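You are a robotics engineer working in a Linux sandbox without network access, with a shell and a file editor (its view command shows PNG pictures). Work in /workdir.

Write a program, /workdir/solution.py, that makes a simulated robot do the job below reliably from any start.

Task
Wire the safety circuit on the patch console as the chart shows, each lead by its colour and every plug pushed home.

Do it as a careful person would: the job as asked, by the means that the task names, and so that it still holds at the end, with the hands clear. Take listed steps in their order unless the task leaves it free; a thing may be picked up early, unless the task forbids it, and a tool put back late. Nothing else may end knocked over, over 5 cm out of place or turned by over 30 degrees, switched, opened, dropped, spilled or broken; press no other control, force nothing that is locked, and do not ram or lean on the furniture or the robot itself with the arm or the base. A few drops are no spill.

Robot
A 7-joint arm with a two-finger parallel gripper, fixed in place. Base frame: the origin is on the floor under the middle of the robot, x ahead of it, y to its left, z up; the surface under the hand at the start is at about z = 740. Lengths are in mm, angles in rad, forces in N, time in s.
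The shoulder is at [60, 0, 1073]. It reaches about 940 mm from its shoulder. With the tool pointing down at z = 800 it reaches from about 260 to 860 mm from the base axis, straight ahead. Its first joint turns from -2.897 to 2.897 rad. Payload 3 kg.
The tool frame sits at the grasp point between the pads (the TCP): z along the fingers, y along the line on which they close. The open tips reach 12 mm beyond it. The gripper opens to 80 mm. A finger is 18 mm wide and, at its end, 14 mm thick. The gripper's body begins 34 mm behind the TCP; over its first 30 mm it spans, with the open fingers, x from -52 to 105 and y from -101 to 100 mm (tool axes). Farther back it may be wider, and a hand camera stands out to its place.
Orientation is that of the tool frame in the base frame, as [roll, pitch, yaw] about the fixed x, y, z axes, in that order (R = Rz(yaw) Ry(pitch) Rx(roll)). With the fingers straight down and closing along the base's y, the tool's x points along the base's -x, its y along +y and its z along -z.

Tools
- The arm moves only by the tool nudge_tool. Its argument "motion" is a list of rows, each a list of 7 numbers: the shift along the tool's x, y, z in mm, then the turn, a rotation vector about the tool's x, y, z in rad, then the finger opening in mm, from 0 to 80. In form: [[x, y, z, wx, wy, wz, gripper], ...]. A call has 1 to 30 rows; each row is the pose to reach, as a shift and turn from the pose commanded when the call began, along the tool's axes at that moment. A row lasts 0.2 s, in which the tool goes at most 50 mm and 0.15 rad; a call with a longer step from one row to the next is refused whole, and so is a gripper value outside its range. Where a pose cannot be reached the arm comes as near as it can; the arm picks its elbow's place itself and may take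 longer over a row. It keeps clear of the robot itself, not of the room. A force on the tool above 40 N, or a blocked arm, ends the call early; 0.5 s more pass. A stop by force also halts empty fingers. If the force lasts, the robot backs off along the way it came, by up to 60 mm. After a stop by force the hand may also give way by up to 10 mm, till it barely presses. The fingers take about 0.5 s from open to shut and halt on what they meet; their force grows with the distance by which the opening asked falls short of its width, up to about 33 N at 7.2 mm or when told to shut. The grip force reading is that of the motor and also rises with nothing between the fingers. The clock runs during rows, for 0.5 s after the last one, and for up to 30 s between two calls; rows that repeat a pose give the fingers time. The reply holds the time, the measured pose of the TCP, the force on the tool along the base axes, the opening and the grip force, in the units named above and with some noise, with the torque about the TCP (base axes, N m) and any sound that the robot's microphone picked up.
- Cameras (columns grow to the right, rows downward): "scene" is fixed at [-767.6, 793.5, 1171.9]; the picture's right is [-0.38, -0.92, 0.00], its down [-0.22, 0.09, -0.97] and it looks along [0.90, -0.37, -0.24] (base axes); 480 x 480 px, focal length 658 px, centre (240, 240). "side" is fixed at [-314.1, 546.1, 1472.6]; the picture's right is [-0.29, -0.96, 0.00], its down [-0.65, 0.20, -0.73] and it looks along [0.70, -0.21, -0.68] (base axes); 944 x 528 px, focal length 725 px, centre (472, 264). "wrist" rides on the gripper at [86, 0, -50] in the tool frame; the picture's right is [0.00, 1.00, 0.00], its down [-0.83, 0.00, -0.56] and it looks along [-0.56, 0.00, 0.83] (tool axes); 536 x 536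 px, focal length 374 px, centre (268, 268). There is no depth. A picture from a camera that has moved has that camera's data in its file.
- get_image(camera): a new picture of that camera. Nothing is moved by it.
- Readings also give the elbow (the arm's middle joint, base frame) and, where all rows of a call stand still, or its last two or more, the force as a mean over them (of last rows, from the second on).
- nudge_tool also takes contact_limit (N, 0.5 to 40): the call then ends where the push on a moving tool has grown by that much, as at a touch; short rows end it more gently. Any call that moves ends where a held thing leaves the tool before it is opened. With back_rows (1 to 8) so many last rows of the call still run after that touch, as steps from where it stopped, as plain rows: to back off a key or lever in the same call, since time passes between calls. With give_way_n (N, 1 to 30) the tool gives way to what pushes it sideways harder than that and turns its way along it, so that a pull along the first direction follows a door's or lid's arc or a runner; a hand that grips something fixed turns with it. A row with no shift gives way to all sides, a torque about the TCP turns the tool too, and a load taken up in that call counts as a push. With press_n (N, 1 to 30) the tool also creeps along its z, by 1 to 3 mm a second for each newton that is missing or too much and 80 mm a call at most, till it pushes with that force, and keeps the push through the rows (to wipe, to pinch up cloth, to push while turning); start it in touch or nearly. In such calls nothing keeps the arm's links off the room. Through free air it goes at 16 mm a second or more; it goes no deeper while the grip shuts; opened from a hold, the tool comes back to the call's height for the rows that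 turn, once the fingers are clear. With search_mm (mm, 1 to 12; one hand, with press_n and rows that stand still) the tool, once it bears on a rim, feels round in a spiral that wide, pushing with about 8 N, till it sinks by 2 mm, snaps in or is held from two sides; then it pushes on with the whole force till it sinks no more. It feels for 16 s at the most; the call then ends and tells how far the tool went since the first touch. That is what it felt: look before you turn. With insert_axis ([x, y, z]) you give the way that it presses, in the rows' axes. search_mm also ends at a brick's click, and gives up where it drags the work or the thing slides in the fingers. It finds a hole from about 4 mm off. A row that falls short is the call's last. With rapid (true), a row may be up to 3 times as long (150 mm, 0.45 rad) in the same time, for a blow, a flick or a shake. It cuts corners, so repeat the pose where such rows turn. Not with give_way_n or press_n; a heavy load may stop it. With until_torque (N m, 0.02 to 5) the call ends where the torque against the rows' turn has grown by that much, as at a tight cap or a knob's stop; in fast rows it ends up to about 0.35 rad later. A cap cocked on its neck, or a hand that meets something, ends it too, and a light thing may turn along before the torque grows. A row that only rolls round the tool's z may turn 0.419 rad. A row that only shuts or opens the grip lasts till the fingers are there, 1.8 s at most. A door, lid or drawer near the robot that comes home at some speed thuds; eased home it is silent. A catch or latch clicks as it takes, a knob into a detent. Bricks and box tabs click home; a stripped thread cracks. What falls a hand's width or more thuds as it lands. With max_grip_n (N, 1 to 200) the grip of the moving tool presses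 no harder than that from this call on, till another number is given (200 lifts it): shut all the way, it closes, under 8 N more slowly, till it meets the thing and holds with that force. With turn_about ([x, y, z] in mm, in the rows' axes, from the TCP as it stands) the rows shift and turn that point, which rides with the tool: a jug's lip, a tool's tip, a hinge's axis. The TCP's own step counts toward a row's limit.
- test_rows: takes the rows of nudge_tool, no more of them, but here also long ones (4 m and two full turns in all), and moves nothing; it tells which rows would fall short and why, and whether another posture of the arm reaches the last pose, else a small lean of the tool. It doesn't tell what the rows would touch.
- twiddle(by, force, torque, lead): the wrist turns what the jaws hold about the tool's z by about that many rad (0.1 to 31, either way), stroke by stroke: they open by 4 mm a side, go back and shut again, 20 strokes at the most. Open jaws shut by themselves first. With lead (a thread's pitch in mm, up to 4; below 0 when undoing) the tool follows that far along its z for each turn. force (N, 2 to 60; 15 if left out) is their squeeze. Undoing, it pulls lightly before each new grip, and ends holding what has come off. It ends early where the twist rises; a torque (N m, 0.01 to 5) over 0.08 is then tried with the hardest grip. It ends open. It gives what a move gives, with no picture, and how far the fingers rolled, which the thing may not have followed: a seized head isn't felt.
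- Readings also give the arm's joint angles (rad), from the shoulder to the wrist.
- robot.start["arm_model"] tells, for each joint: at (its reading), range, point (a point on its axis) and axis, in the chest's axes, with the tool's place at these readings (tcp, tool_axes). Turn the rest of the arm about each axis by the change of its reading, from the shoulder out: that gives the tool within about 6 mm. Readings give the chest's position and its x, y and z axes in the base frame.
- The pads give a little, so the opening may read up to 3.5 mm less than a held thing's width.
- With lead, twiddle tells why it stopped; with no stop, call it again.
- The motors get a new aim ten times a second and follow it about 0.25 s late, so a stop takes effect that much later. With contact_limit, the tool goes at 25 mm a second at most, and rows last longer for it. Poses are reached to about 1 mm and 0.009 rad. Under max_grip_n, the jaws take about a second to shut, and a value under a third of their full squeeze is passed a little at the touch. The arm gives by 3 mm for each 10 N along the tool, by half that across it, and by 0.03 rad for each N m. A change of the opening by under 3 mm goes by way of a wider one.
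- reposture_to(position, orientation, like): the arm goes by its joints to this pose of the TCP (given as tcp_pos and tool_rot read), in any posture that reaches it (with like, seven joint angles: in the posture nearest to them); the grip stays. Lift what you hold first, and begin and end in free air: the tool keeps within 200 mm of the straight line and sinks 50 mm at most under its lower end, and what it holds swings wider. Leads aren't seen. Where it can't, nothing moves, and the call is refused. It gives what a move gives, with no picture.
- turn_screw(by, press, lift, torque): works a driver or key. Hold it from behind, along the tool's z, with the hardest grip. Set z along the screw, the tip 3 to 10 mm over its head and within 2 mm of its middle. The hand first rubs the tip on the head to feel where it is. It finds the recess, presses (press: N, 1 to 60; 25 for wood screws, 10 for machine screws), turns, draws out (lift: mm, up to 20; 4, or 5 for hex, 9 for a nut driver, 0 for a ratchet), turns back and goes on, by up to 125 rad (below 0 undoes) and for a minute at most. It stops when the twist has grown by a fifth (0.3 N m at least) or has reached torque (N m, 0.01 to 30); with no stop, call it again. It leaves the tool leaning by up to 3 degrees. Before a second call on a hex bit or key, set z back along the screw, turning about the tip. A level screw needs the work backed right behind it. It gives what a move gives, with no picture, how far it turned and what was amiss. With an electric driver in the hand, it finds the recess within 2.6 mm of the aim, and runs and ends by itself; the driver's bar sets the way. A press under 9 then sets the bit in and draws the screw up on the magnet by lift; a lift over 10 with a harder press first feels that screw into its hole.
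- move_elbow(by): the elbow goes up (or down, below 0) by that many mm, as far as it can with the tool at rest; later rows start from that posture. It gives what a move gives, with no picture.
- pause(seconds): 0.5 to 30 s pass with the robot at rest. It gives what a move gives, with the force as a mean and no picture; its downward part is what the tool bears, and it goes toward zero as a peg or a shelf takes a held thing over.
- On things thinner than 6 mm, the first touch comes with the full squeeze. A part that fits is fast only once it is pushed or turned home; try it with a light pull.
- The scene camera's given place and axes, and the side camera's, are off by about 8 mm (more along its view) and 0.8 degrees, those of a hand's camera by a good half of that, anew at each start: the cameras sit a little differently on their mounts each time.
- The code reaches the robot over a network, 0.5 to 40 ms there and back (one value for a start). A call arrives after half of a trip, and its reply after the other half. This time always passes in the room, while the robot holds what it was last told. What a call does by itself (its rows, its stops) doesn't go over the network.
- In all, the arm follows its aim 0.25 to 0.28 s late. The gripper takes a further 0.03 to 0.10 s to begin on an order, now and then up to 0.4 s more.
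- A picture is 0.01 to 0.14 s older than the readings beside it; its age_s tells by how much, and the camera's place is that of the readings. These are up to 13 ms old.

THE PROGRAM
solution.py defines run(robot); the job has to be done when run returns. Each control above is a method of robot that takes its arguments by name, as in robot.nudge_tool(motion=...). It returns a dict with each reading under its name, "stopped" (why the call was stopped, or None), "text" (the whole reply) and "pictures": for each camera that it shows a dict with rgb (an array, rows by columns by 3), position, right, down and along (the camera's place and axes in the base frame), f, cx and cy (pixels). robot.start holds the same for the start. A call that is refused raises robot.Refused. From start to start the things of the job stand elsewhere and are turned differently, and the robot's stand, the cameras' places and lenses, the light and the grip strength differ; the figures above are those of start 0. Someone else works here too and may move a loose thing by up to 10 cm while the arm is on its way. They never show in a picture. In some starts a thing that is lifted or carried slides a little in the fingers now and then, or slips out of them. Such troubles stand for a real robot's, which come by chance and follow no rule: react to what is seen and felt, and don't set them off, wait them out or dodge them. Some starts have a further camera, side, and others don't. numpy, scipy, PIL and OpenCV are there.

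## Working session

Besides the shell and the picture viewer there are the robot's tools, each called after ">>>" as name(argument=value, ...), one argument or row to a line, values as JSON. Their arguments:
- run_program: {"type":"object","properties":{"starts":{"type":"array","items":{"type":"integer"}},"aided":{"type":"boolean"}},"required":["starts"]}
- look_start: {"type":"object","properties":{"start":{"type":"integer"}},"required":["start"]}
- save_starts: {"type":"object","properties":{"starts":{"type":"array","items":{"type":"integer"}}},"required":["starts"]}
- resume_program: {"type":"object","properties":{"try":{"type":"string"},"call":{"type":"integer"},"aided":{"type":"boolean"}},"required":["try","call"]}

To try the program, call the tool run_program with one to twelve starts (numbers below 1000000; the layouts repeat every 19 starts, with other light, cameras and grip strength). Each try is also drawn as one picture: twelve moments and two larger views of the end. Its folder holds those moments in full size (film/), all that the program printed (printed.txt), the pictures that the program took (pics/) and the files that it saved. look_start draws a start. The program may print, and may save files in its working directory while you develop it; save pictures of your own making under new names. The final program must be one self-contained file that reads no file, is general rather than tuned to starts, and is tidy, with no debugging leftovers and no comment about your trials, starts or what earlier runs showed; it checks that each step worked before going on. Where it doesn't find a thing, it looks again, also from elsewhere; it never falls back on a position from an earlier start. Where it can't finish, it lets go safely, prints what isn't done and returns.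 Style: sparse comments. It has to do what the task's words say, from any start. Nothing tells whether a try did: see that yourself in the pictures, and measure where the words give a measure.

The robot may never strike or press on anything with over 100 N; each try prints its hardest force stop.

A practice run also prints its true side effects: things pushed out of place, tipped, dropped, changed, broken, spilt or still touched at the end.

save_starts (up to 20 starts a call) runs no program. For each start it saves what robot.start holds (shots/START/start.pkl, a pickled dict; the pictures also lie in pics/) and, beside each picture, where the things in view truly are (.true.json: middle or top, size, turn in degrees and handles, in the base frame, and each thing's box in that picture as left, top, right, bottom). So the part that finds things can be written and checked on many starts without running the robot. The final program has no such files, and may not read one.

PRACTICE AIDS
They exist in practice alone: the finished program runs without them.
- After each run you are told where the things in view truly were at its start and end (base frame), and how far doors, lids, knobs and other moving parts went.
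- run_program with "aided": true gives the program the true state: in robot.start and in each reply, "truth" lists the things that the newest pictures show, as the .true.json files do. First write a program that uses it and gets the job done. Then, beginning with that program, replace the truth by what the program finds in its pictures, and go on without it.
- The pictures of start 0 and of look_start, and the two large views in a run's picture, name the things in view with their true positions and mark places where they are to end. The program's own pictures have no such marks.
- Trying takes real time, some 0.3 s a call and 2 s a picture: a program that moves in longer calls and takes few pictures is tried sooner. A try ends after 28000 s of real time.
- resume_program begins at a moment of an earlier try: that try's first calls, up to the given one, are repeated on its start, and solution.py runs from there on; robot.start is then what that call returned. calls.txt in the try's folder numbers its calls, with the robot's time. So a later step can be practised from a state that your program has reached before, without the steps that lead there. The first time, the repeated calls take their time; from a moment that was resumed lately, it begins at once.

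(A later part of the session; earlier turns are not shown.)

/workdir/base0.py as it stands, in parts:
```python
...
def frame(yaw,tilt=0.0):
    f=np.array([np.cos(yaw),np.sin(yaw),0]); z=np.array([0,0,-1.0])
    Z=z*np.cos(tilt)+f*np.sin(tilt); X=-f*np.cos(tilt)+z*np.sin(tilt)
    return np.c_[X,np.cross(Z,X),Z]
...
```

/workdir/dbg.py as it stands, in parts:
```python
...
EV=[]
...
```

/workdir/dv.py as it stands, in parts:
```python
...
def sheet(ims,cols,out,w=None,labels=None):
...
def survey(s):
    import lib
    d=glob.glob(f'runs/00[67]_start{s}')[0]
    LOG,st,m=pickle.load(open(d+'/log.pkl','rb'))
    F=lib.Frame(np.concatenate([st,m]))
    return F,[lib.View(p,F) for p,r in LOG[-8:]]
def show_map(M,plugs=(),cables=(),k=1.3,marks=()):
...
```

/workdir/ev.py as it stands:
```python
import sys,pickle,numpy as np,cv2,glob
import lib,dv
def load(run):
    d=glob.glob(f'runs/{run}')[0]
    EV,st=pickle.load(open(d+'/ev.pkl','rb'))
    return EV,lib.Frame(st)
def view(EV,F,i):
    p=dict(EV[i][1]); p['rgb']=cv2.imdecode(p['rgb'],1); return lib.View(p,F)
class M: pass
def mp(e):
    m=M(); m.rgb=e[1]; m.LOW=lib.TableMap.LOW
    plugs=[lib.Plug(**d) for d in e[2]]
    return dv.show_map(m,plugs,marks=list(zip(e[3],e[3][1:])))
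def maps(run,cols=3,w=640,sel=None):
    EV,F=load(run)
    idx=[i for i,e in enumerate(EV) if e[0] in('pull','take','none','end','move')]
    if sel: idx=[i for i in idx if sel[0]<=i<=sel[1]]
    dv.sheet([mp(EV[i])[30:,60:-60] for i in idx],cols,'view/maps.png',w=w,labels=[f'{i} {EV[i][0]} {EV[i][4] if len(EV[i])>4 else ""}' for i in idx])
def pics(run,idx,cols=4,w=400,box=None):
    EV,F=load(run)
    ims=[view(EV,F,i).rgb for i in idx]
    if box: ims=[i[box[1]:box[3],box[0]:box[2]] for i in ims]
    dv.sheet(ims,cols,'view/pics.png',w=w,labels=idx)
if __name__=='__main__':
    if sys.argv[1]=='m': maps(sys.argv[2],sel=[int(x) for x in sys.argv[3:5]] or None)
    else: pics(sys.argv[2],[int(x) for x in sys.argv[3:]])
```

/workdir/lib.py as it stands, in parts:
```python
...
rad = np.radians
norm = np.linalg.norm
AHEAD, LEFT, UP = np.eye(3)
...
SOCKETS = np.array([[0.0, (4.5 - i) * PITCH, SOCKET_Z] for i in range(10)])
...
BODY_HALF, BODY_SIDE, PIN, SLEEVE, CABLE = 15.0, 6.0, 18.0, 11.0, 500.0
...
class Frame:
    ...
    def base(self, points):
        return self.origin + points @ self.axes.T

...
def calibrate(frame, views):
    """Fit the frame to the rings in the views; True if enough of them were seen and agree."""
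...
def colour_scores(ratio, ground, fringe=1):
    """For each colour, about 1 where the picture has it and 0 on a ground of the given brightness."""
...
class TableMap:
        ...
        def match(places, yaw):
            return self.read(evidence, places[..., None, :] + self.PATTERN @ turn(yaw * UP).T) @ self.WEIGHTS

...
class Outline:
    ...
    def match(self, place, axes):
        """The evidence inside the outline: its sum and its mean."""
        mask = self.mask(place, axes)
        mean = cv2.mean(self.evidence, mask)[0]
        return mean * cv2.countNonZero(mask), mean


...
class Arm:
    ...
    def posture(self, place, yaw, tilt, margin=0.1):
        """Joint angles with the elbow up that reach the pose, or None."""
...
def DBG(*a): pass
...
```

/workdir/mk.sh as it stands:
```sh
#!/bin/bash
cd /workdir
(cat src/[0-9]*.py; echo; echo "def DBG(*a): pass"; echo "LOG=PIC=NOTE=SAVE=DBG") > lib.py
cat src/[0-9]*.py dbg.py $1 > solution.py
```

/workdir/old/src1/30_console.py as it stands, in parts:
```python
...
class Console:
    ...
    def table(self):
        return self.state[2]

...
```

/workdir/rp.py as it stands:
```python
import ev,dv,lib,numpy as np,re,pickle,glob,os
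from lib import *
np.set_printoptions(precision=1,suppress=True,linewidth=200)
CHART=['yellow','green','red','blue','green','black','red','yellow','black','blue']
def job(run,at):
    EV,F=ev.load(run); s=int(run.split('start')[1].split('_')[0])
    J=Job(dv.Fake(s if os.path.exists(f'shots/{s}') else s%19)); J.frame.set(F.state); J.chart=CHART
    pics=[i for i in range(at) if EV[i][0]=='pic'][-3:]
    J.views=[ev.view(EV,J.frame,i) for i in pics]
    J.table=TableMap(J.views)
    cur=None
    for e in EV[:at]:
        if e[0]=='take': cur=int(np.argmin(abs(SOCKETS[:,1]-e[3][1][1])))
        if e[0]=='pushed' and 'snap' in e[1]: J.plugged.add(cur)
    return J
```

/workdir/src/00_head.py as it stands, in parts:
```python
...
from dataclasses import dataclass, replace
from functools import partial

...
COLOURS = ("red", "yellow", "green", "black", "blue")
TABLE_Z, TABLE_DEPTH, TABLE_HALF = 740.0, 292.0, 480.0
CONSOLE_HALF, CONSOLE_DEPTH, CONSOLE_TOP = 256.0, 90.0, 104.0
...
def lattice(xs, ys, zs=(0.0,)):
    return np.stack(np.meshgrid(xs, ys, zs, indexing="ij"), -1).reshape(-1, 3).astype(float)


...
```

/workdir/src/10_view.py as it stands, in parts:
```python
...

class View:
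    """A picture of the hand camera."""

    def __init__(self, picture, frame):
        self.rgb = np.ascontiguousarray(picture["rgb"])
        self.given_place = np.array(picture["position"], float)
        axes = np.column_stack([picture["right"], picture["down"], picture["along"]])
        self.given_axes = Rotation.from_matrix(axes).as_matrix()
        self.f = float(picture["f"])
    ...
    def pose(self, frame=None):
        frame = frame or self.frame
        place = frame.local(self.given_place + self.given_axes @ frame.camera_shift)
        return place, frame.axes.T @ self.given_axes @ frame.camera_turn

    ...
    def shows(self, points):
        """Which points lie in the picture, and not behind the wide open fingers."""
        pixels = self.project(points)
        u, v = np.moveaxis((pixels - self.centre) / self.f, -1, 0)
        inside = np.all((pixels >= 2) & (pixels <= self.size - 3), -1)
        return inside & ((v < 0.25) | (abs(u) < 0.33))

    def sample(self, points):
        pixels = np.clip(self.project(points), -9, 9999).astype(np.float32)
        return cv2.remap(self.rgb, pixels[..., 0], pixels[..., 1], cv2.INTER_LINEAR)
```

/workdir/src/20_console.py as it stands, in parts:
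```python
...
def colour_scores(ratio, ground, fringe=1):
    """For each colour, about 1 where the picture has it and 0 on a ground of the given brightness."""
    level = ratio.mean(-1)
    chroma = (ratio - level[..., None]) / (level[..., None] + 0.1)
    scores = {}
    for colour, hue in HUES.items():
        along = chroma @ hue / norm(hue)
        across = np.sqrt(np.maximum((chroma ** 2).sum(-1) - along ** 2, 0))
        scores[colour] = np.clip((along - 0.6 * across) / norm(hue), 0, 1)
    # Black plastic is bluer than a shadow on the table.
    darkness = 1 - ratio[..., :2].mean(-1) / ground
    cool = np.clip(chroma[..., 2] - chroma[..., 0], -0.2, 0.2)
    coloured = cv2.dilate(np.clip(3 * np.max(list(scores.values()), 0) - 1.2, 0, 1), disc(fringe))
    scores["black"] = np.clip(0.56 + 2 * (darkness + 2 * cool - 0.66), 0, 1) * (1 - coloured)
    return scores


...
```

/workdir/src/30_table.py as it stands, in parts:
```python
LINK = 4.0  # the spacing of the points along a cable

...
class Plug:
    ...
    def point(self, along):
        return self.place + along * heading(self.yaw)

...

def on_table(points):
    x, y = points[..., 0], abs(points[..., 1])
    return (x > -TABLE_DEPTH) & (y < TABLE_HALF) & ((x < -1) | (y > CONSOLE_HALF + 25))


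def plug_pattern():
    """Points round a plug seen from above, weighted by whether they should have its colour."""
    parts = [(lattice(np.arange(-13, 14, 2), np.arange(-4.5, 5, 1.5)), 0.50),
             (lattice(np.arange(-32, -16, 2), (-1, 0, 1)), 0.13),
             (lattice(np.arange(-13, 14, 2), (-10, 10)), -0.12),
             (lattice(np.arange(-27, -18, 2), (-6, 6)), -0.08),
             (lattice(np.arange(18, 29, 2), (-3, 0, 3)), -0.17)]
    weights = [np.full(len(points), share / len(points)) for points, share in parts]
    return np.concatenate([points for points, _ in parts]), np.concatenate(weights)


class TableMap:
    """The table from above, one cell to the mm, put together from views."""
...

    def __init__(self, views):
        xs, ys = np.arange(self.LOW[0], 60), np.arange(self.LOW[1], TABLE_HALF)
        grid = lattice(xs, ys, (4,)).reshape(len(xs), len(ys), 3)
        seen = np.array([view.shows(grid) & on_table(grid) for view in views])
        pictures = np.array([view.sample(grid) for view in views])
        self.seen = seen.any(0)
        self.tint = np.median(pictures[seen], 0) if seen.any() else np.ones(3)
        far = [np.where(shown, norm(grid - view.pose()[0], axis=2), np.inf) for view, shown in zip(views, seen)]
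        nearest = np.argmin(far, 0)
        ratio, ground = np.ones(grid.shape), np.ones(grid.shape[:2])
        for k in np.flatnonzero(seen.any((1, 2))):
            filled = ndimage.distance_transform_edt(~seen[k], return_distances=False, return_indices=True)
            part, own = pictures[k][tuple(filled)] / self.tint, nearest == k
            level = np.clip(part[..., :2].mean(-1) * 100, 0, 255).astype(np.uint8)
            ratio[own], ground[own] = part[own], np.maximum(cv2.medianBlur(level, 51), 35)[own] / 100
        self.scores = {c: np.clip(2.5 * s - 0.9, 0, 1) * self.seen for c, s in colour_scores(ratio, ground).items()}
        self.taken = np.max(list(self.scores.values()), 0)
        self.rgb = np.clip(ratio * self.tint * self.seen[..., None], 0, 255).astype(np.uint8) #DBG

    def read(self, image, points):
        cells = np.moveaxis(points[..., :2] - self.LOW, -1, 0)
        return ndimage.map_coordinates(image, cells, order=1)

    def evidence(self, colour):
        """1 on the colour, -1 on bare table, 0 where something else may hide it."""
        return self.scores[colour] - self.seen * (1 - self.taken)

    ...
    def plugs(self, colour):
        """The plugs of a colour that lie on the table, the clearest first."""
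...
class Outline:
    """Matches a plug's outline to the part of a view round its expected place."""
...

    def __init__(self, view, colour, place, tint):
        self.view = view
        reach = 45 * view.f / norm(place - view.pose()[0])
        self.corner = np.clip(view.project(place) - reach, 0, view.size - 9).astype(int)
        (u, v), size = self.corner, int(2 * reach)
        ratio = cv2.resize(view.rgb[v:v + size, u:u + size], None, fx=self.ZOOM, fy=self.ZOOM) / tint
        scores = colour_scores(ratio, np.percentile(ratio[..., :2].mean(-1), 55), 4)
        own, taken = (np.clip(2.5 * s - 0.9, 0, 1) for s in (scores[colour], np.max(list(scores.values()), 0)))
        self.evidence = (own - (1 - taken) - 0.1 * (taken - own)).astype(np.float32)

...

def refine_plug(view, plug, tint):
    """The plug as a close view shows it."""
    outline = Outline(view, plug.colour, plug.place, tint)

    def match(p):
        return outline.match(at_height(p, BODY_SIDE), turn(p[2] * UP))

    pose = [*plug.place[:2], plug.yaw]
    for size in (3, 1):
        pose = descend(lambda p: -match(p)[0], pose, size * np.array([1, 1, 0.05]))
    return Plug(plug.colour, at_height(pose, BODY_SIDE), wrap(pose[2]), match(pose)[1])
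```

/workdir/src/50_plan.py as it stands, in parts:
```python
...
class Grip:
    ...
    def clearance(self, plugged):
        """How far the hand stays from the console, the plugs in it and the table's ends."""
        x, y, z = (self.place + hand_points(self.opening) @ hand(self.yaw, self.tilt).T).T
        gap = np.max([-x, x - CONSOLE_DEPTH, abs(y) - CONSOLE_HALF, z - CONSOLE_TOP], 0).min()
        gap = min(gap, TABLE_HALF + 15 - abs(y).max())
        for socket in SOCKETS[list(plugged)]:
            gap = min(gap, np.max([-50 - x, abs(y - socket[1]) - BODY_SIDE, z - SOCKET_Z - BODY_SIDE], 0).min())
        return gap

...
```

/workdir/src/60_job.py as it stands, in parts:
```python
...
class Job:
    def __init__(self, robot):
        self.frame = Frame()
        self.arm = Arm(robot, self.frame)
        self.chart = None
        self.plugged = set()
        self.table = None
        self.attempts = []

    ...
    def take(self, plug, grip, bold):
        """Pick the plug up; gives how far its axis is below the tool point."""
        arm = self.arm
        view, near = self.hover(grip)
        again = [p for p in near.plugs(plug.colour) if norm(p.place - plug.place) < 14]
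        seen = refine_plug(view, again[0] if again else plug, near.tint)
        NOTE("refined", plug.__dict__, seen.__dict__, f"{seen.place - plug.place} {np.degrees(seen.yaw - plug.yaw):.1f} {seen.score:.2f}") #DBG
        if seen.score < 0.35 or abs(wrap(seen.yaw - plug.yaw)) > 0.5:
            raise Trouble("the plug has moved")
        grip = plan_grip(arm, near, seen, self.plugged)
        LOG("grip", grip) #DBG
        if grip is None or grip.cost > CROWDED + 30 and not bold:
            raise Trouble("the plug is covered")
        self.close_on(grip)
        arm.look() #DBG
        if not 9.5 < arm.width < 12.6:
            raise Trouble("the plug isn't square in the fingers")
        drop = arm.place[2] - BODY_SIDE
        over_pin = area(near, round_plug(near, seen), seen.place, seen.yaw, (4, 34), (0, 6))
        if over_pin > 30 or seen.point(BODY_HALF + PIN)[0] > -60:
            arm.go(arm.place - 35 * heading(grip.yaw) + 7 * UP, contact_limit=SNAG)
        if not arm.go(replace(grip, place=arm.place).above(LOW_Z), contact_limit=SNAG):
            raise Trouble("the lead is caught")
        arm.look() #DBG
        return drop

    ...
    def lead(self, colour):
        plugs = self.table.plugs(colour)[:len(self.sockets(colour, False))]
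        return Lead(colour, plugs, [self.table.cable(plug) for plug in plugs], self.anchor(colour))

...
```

View /workdir/view/a.png

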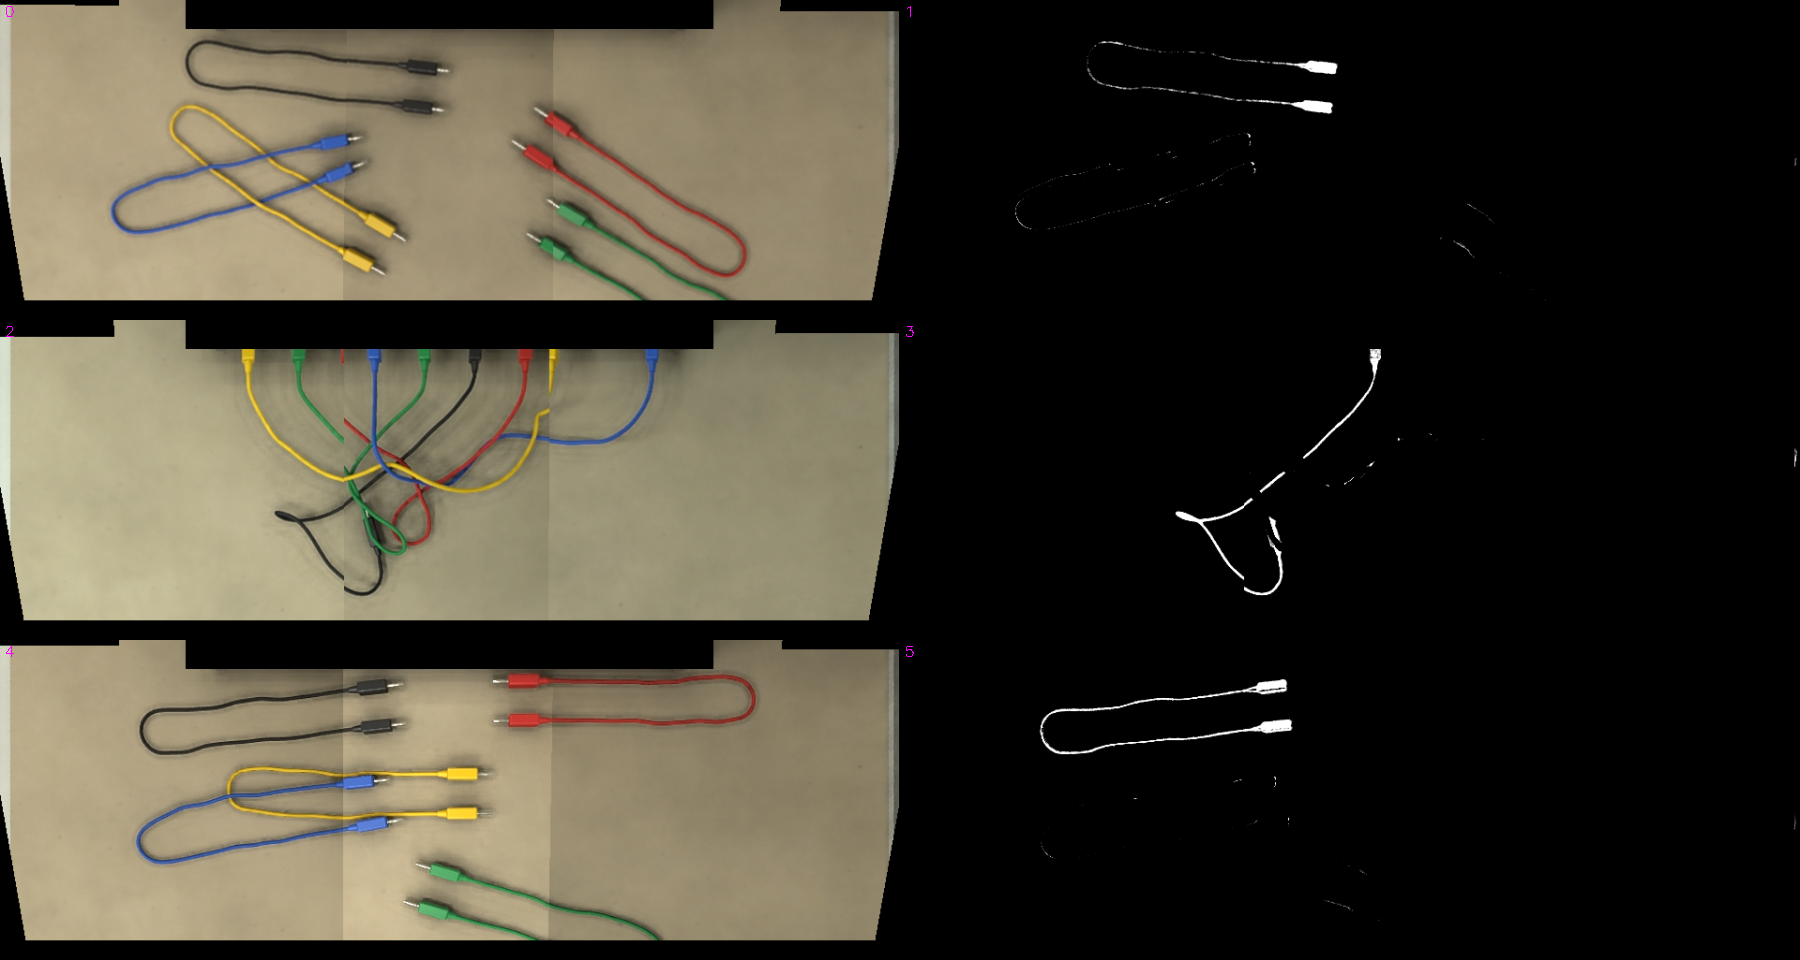

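```bash
cd /workdir; python - <<'E'
s=open('src/30_table.py').read()
a=s.index('    def __init__(self, views):'); b=s.index('    def read(self, image, points)')
s=s[:a]+'''    def __init__(self, views):
        """Each cell comes from the most central view that shows it."""
        xs, ys = np.arange(self.LOW[0], 60), np.arange(self.LOW[1], TABLE_HALF)
        grid = lattice(xs, ys, (MAP_Z,)).reshape(len(xs), len(ys), 3)
        self.views = sorted(views, key=lambda view: abs(view.pose()[0][1]))
        self.source = np.full(grid.shape[:2], -1)
        ratio, ground = np.ones(grid.shape), np.ones(grid.shape[:2])
        for k, view in enumerate(self.views):
            seen = view.shows(grid) & on_table(grid)
            if seen.any():
                filled = ndimage.distance_transform_edt(~seen, return_distances=False, return_indices=True)
                part, own = view.sample(grid)[tuple(filled)] / view.tint, seen & (self.source < 0)
                level = np.clip(part[..., :2].mean(-1) * 100, 0, 255).astype(np.uint8)
                ratio[own], ground[own] = part[own], np.maximum(cv2.medianBlur(level, 51), 35)[own] / 100
                self.source[own] = k
        self.seen = self.source >= 0
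        self.scores = {c: np.clip(2.5 * s - 0.9, 0, 1) * self.seen for c, s in colour_scores(ratio, ground).items()}
        self.taken = np.max(list(self.scores.values()), 0)
        self.rgb = np.clip(ratio * (120, 110, 88) * self.seen[..., None], 0, 255).astype(np.uint8) #DBG

    def eye(self, point):
        """The place of the camera that saw this point."""
        k = ndimage.map_coordinates(self.source, (point[:2] - self.LOW)[:, None], order=0)[0]
        return self.views[k].pose()[0]

'''+s[b:]
s=s.replace("LINK = 4.0  #","MAP_Z = 4.0\nLINK = 4.0  #")
s=s.replace("def __init__(self, view, colour, place, tint):","def __init__(self, view, colour, place):").replace("fy=self.ZOOM) / tint","fy=self.ZOOM) / view.tint").replace("def refine_plug(view, plug, tint):","def refine_plug(view, plug):").replace("Outline(view, plug.colour, plug.place, tint)","Outline(view, plug.colour, plug.place)")
a=s.index('def on_table'); b=s.index('def plug_pattern')
on=s[a:b]; s=s[:a]+s[b:]
open('src/30_table.py','w').write(s)
s=open('src/10_view.py').read()
s=s.replace("class View:",on+"class View:")
s=s.replace('''    def sample(self, points):''','''    @cached_property
    def tint(self):
        """The colour of the bare table in this picture."""
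        grid = lattice(np.arange(-TABLE_DEPTH, 0, 4), np.arange(-TABLE_HALF, TABLE_HALF, 4))
        shown = grid[self.shows(grid) & on_table(grid)]
        return np.maximum(np.median(self.sample(shown[None])[0] if len(shown) else self.rgb.reshape(-1, 3), 0), 1)

    def sample(self, points):''')
open('src/10_view.py','w').write(s)
s=open('src/00_head.py').read()
s=s.replace("from functools import partial","from functools import cached_property, partial").replace("740.0, 292.0, 480.0","740.0, 292.0, 465.0")
open('src/00_head.py','w').write(s)
s=open('src/50_plan.py').read()
s=s.replace("TABLE_HALF + 15 - abs(y).max()","TABLE_HALF + 30 - abs(y).max()")
open('src/50_plan.py','w').write(s)
s=open('src/60_job.py').read()
s=s.replace("else plug, near.tint)","else plug)")
open('src/60_job.py','w').write(s)
E
./mk.sh; cat > v17.py <<'E'
from rp import *
def raw(T,J):
    pass
for run in sorted(glob.glob('runs/009*')+glob.glob('runs/011*')):
    run=run[5:]; EV,F=ev.load(run); at=[i for i,e in enumerate(EV) if e[0]!='pic'][0]
    J=job(run,at); T=J.table; out=[]
    for c in COLOURS:
        l=J.lead(c); cab=max(l.cables,key=len)
        out.append(f'{c[:3]} {len(l.plugs)} {len(cab)} {np.percentile(T.read(T.scores[c],cab),25):.2f}')
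    print(run,*out,sep=' | ')
for s in range(19):
    F,V=dv.survey(s); calibrate(F,V[:7]); T=TableMap(V[4:7]); P=T.plugs('black'); cab=max(map(T.cable,P),key=len)
    print(s,len(P),len(cab),f"{np.percentile(T.read(T.scores['black'],cab),25):.2f}",end=' | ')
E
python v17.py
```

```text
009_start0 | red 2 126 0.98 | yel 2 54 1.00 | gre 2 126 1.00 | bla 2 126 0.89 | blu 2 126 1.00
009_start1 | red 2 126 1.00 | yel 2 126 1.00 | gre 2 126 1.00 | bla 1 93 0.97 | blu 2 126 1.00
009_start11 | red 2 126 1.00 | yel 2 126 1.00 | gre 2 50 1.00 | bla 2 126 0.97 | blu 2 60 1.00
009_start13 | red 2 126 1.00 | yel 2 126 1.00 | gre 2 54 1.00 | bla 2 126 0.97 | blu 2 126 1.00
009_start7 | red 2 126 1.00 | yel 2 126 1.00 | gre 2 126 1.00 | bla 2 126 1.00 | blu 2 126 1.00
009_start8 | red 2 126 1.00 | yel 2 126 1.00 | gre 2 126 1.00 | bla 2 126 1.00 | blu 2 126 1.00
011_start0 | red 2 126 0.99 | yel 2 55 1.00 | gre 2 126 0.99 | bla 2 126 0.90 | blu 2 126 1.00
011_start1 | red 2 126 1.00 | yel 2 126 1.00 | gre 2 126 1.00 | bla 1 93 0.97 | blu 2 126 1.00
011_start11 | red 2 126 1.00 | yel 2 126 1.00 | gre 2 50 1.00 | bla 2 126 0.95 | blu 2 60 1.00
011_start13 | red 2 126 1.00 | yel 2 126 1.00 | gre 2 54 1.00 | bla 2 126 0.97 | blu 2 126 1.00
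011_start4 | red 2 126 1.00 | yel 2 126 1.00 | gre 2 41 1.00 | bla 2 10 0.79 | blu 2 126 1.00
011_start9 | red 2 126 1.00 | yel 2 126 1.00 | gre 2 56 1.00 | bla 2 126 0.98 | blu 2 126 1.00
0 2 126 0.98 | 1 2 102 0.99 | 2 2 126 1.00 | 3 2 126 1.00 | 4 2 55 0.94 | 5 2 126 0.97 | 6 2 126 0.95 | 7 2 126 1.00 | 8 2 126 1.00 | 9 2 126 0.99 | 10 2 126 0.99 | 11 2 126 1.00 | 12 1 124 1.00 | 13 2 126 0.99 | 14 2 126 0.99 | 15 2 126 0.99 | 16 2 59 1.00 | 17 2 126 1.00 | 18 2 64 0.75 | 
```

```bash
cd /workdir; python - <<'E'
s=open('src/20_console.py').read()
s=s.replace('''    # Black plastic is bluer than a shadow on the table.
    darkness = 1 - ratio[..., :2].mean(-1) / ground
''','''    # Black plastic is bluer than a shadow on the table, and blur makes a thin cable paler than it is.
    darkness = 1 - ratio[..., :2].mean(-1) / ground
    darkness += 0.5 * np.maximum(0, darkness - cv2.GaussianBlur(darkness, (0, 0), 2.5))
''')
open('src/20_console.py','w').write(s)
E
./mk.sh; python v17.py | tail -3; cat > v16.py <<'E'
from rp import *
ims=[]
for run,at in (('011_start4',8),('011_start9',183),('011_start0',120)):
    J=job(run,at); T=J.table
    ims+=[dv.show_map(T)[30:],np.repeat((T.scores['black']*255).astype(np.uint8)[::-1,::-1,None],3,2)[30:]]
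for s in (18,12):
    F,V=dv.survey(s); calibrate(F,V[:7]); T=TableMap(V[4:7]);  P=T.plugs('black')
    ims+=[dv.show_map(T,P,map(T.cable,P))[30:],np.repeat((T.scores['black']*255).astype(np.uint8)[::-1,::-1,None],3,2)[30:]]
dv.sheet(ims,2,'view/a.png',w=800)
E
python v16.py
```

```text
011_start4 | red 2 126 1.00 | yel 2 126 1.00 | gre 2 41 1.00 | bla 2 126 0.96 | blu 2 126 1.00
011_start9 | red 2 126 1.00 | yel 2 126 1.00 | gre 2 56 1.00 | bla 2 126 1.00 | blu 2 126 1.00
0 2 126 1.00 | 1 2 111 1.00 | 2 2 126 1.00 | 3 2 126 1.00 | 4 2 126 1.00 | 5 2 126 1.00 | 6 2 126 1.00 | 7 2 126 1.00 | 8 2 126 1.00 | 9 2 126 1.00 | 10 2 126 1.00 | 11 2 126 1.00 | 12 1 126 1.00 | 13 2 126 1.00 | 14 2 126 1.00 | 15 2 126 1.00 | 16 2 59 1.00 | 17 2 126 1.00 | 18 2 126 0.97 | 
```

View /workdir/view/a.png

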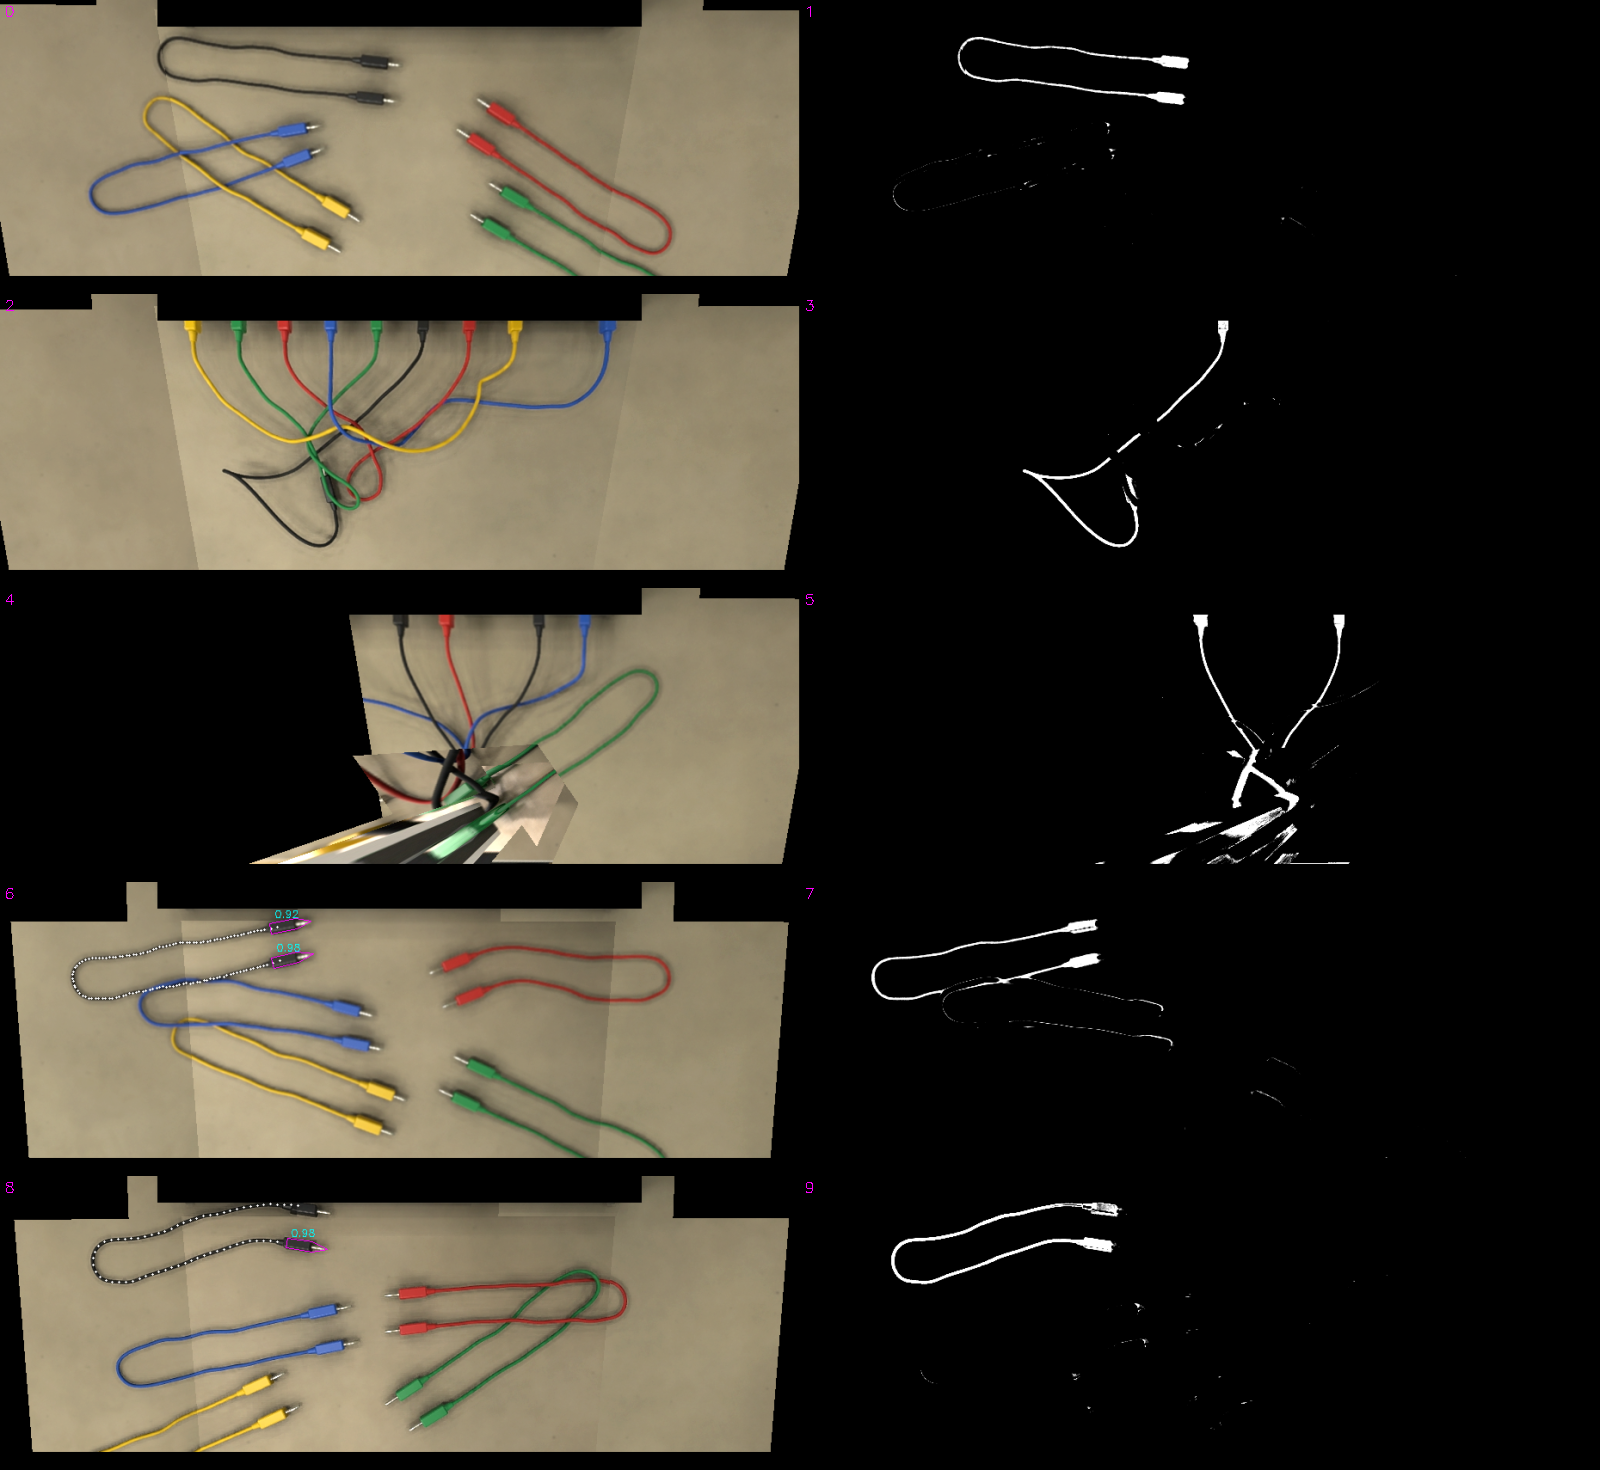

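```bash
cd /workdir; cat > v18.py <<'E'
from rp import *
J=job('011_start11',139); A=J.arm; print(A.kinematics.low,A.kinematics.high)
np.set_printoptions(precision=2)
for pl in ((-277,-200,14),(-277,-200,130),(-250,-130,14),(-277,-60,14)):
  print(pl,'r',norm(J.frame.base(np.array(pl,float))[:2]).round())
  for tilt in (25,8,0,-10,-18,-30):
    print(tilt,' '.join('#' if A.posture(np.array(pl,float),rad(y),rad(tilt)) is not None else ('+' if A.posture(np.array(pl,float),rad(y),rad(tilt),0.02) is not None else '.') for y in range(-120,211,15)))
print(A.posture(np.array((-277,-200,14.)),0,rad(-18)))
E
python v18.py; grep -h "  . go" runs/0{09,11}_*/log.txt | grep -o "q=\[[^]]*\]" | tr -d 'q=[]' | awk '{for(i=1;i<=7;i++){if(NR==1||$i<lo[i])lo[i]=$i; if(NR==1||$i>hi[i])hi[i]=$i}} END{for(i=1;i<=7;i++)printf "%s..%s ",lo[i],hi[i]; print ""}'; sed -n 322,330p runs/011_start4/log.txt | cut -c1-420
```

```text
[-2.9 -1.7 -2.9  0.1 -2.9 -0.6 -3.6] [2.9 1.7 2.9 3.  2.9 3.1 2.1]
(-277, -200, 14) r 318.0
25 # . . . . . . . . . . + # # # # # # # # # # #
8 # # # + + . . . . + + # # # # # # # # # # # #
0 # # # # # # # # # # # # # # # # # # # # # # #
-10 # # # # # # # # # # # # # # # + . . . . . . +
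-18 # # # # # # # # # # # # # # # . . . . . . . .
-30 # # # # # # # # # # # # # # # . . . . . . . .
(-277, -200, 130) r 318.0
25 . . . . . . # # # # . . . + # # # # # # # # .
8 . . . . . . . . . . . . . . . + + + + + + + .
0 . . . . . . . . . . . . . . . . . . . . . . .
-10 . . + + + + + + + + + + . . . . . . . . . . .
-18 . + + # # # # # # # # + + . . . # # # # # # .
-30 + + # # # # # # # # # # # + . . # + + . . . .
(-250, -130, 14) r 332.0
25 # # + . + . . . . . . . # # # # # # # # # # #
8 # # # # # + + + + + + # # # # # # # # # # # #
0 # # # # # # # # # # # # # # # # # # # # # # #
-10 # # # # # # # # # # # # # # # # + + . . . . +
-18 # # # # # # # # # # # # # # # # + . . . . . .
-30 # # # # # # # # # # # # # # # # + . . . . . .
(-277, -60, 14) r 307.0
25 # # # # . . . . . . . . . # # # # # # # # # #
8 # # # # + + . . . . . . + + # # # # # # # # #
0 # # # # # # # # # # # # # # # # # # # # # # #
-10 # + # # # # # # # # # # # # # # + + . . . . .
-18 . # # # # # # # # # # # # # # # # . . . . . .
-30 . # # # # # # # # # # # # # # # # . . . . . .
[-0.18  0.24 -0.16  2.9  -0.22  0.31 -0.13]
-2.49..2.64 -1.19..1.41 -1.99..2.88 0.48..3.03 -2.88..2.5 -0.58..1.92 -3.66..2.09 
order [('black', np.float64(76.0), {'green'}), ('yellow', np.float64(208.0), set())]
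ready black []
ready yellow [(0, [-254.0, 125.0], 1.0), (37, [-212.0, 74.0], 1.0)]
NOTE 101 take yellow
  . go t=574.3 [-252.1  133.4  132.4] y=-102 t=5.2 e=[0.1 0.  2.4] 0.3 F=[ 0.2  0.4 -0.4] w=80.1 q=[-0.48 -0.5   1.95  2.39  0.63  0.74  1.98] 
  pic 102
NOTE 103 refined [ 1.06 -0.19  0.  ] 1.5 0.96
grip Grip(place=array([-251.37,  133.28,   16.  ]), yaw=np.float64(-1.745829213872154), tilt=np.float64(0.4363323129985824), opening=np.float64(24.0), cost=np.float64(0.0))
  . go t=575.5 [-249.3  144.8   97.3] y=-101 t=15.1 e=[-1.7 -9.6 35.3] 9.9 F=[-0.9  0.6  0. ] w=23.6 q=[-0.55 -0.71  2.05  2.25  0.64  0.87  2.02] ["out of reach, approached as far as the arm can: row 2 (row 2: the arm would meet the robot's body; short by 13.0 mm and 0.052 rad)"]
```

```bash
cd /workdir; cat > v19.py <<'E'
from rp import *
ims=[]
for run in sorted(glob.glob('runs/009*')+glob.glob('runs/011*')):
    run=run[5:]; EV,F=ev.load(run); n=len(EV); J=job(run,n)
    V=[ev.view(EV,F,i) for i in (n-2,n-1)]; out=[]
    for i,S in enumerate(SOCKETS):
        v=V[i//5]; home=S-BODY_HALF*AHEAD
        o=Outline(v,CHART[i],home); xs=np.arange(-14,4.1,0.5)
        m=np.array([o.match(home+x*AHEAD,np.eye(3)) for x in xs]); k=m[:,0].argmax()
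        out.append(f"{'' if i in J.plugged else '!'}{xs[k]:.1f}/{m[k,1]:.2f}")
    print(run,*out)
    if run in('011_start9','009_start13'): ims+=[v.rgb for v in V]
dv.sheet(ims,4,'view/a.png')
E
python v19.py
```

```text
009_start0 -0.5/0.81 -0.5/0.74 !4.0/-0.93 -0.5/0.71 -2.0/0.69 1.0/0.71 -1.0/0.73 -0.5/0.93 0.0/0.81 -1.0/0.83
009_start1 !4.0/-0.91 0.0/0.73 0.0/0.84 0.0/0.84 -0.5/0.84 0.5/0.88 !4.0/-0.90 -0.5/0.93 0.0/0.98 -1.0/0.86
009_start11 -1.0/0.81 !4.0/-0.90 -0.5/0.81 -1.0/0.81 -1.0/0.81 0.5/0.82 -1.0/0.70 -0.5/0.87 0.0/0.82 -0.5/0.86
009_start13 -1.0/0.89 !4.0/-0.89 4.0/-0.85 -0.5/0.84 !3.5/-0.91 !4.0/-0.78 -5.0/0.72 -1.5/0.86 0.0/0.72 -1.5/0.76
009_start7 -1.0/0.84 -1.0/0.75 -0.5/0.84 -0.5/0.84 -1.0/0.85 0.5/0.82 -1.0/0.72 -0.5/0.92 0.5/0.82 -1.0/0.86
009_start8 -1.5/0.87 -0.5/0.74 0.0/0.83 -0.5/0.85 -0.5/0.85 0.5/0.78 -1.0/0.72 -0.5/0.85 0.0/0.59 -1.5/0.88
011_start0 0.0/0.80 0.0/0.70 0.0/0.78 0.0/0.83 -0.5/0.82 0.5/0.77 -1.0/0.69 -1.0/0.93 0.0/0.79 -1.0/0.88
011_start1 -0.5/0.83 -0.5/0.73 -0.5/0.82 -0.5/0.84 -1.0/0.86 0.5/0.79 -0.5/0.71 -0.5/0.91 0.5/0.80 -0.5/0.86
011_start11 -1.0/0.83 !4.0/-0.89 -0.5/0.80 -0.5/0.83 -0.5/0.82 0.0/0.82 -1.0/0.71 -0.5/0.88 0.5/0.79 -0.5/0.85
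011_start13 -1.0/0.85 -0.5/0.75 -0.5/0.84 -0.5/0.83 -1.0/0.82 0.0/0.75 -1.0/0.72 -1.0/0.91 0.0/0.76 -1.0/0.82
011_start4 -1.5/0.85 -0.5/0.72 -0.5/0.82 -0.5/0.81 -1.0/0.79 !4.0/-0.82 -1.0/0.69 -0.5/0.87 !4.0/-0.79 -1.0/0.84
011_start9 -0.5/0.82 -0.5/0.74 -0.5/0.84 -1.0/0.85 -1.0/0.83 0.0/0.78 -1.0/0.73 -0.5/0.89 !4.0/-0.74 -1.0/0.85
```

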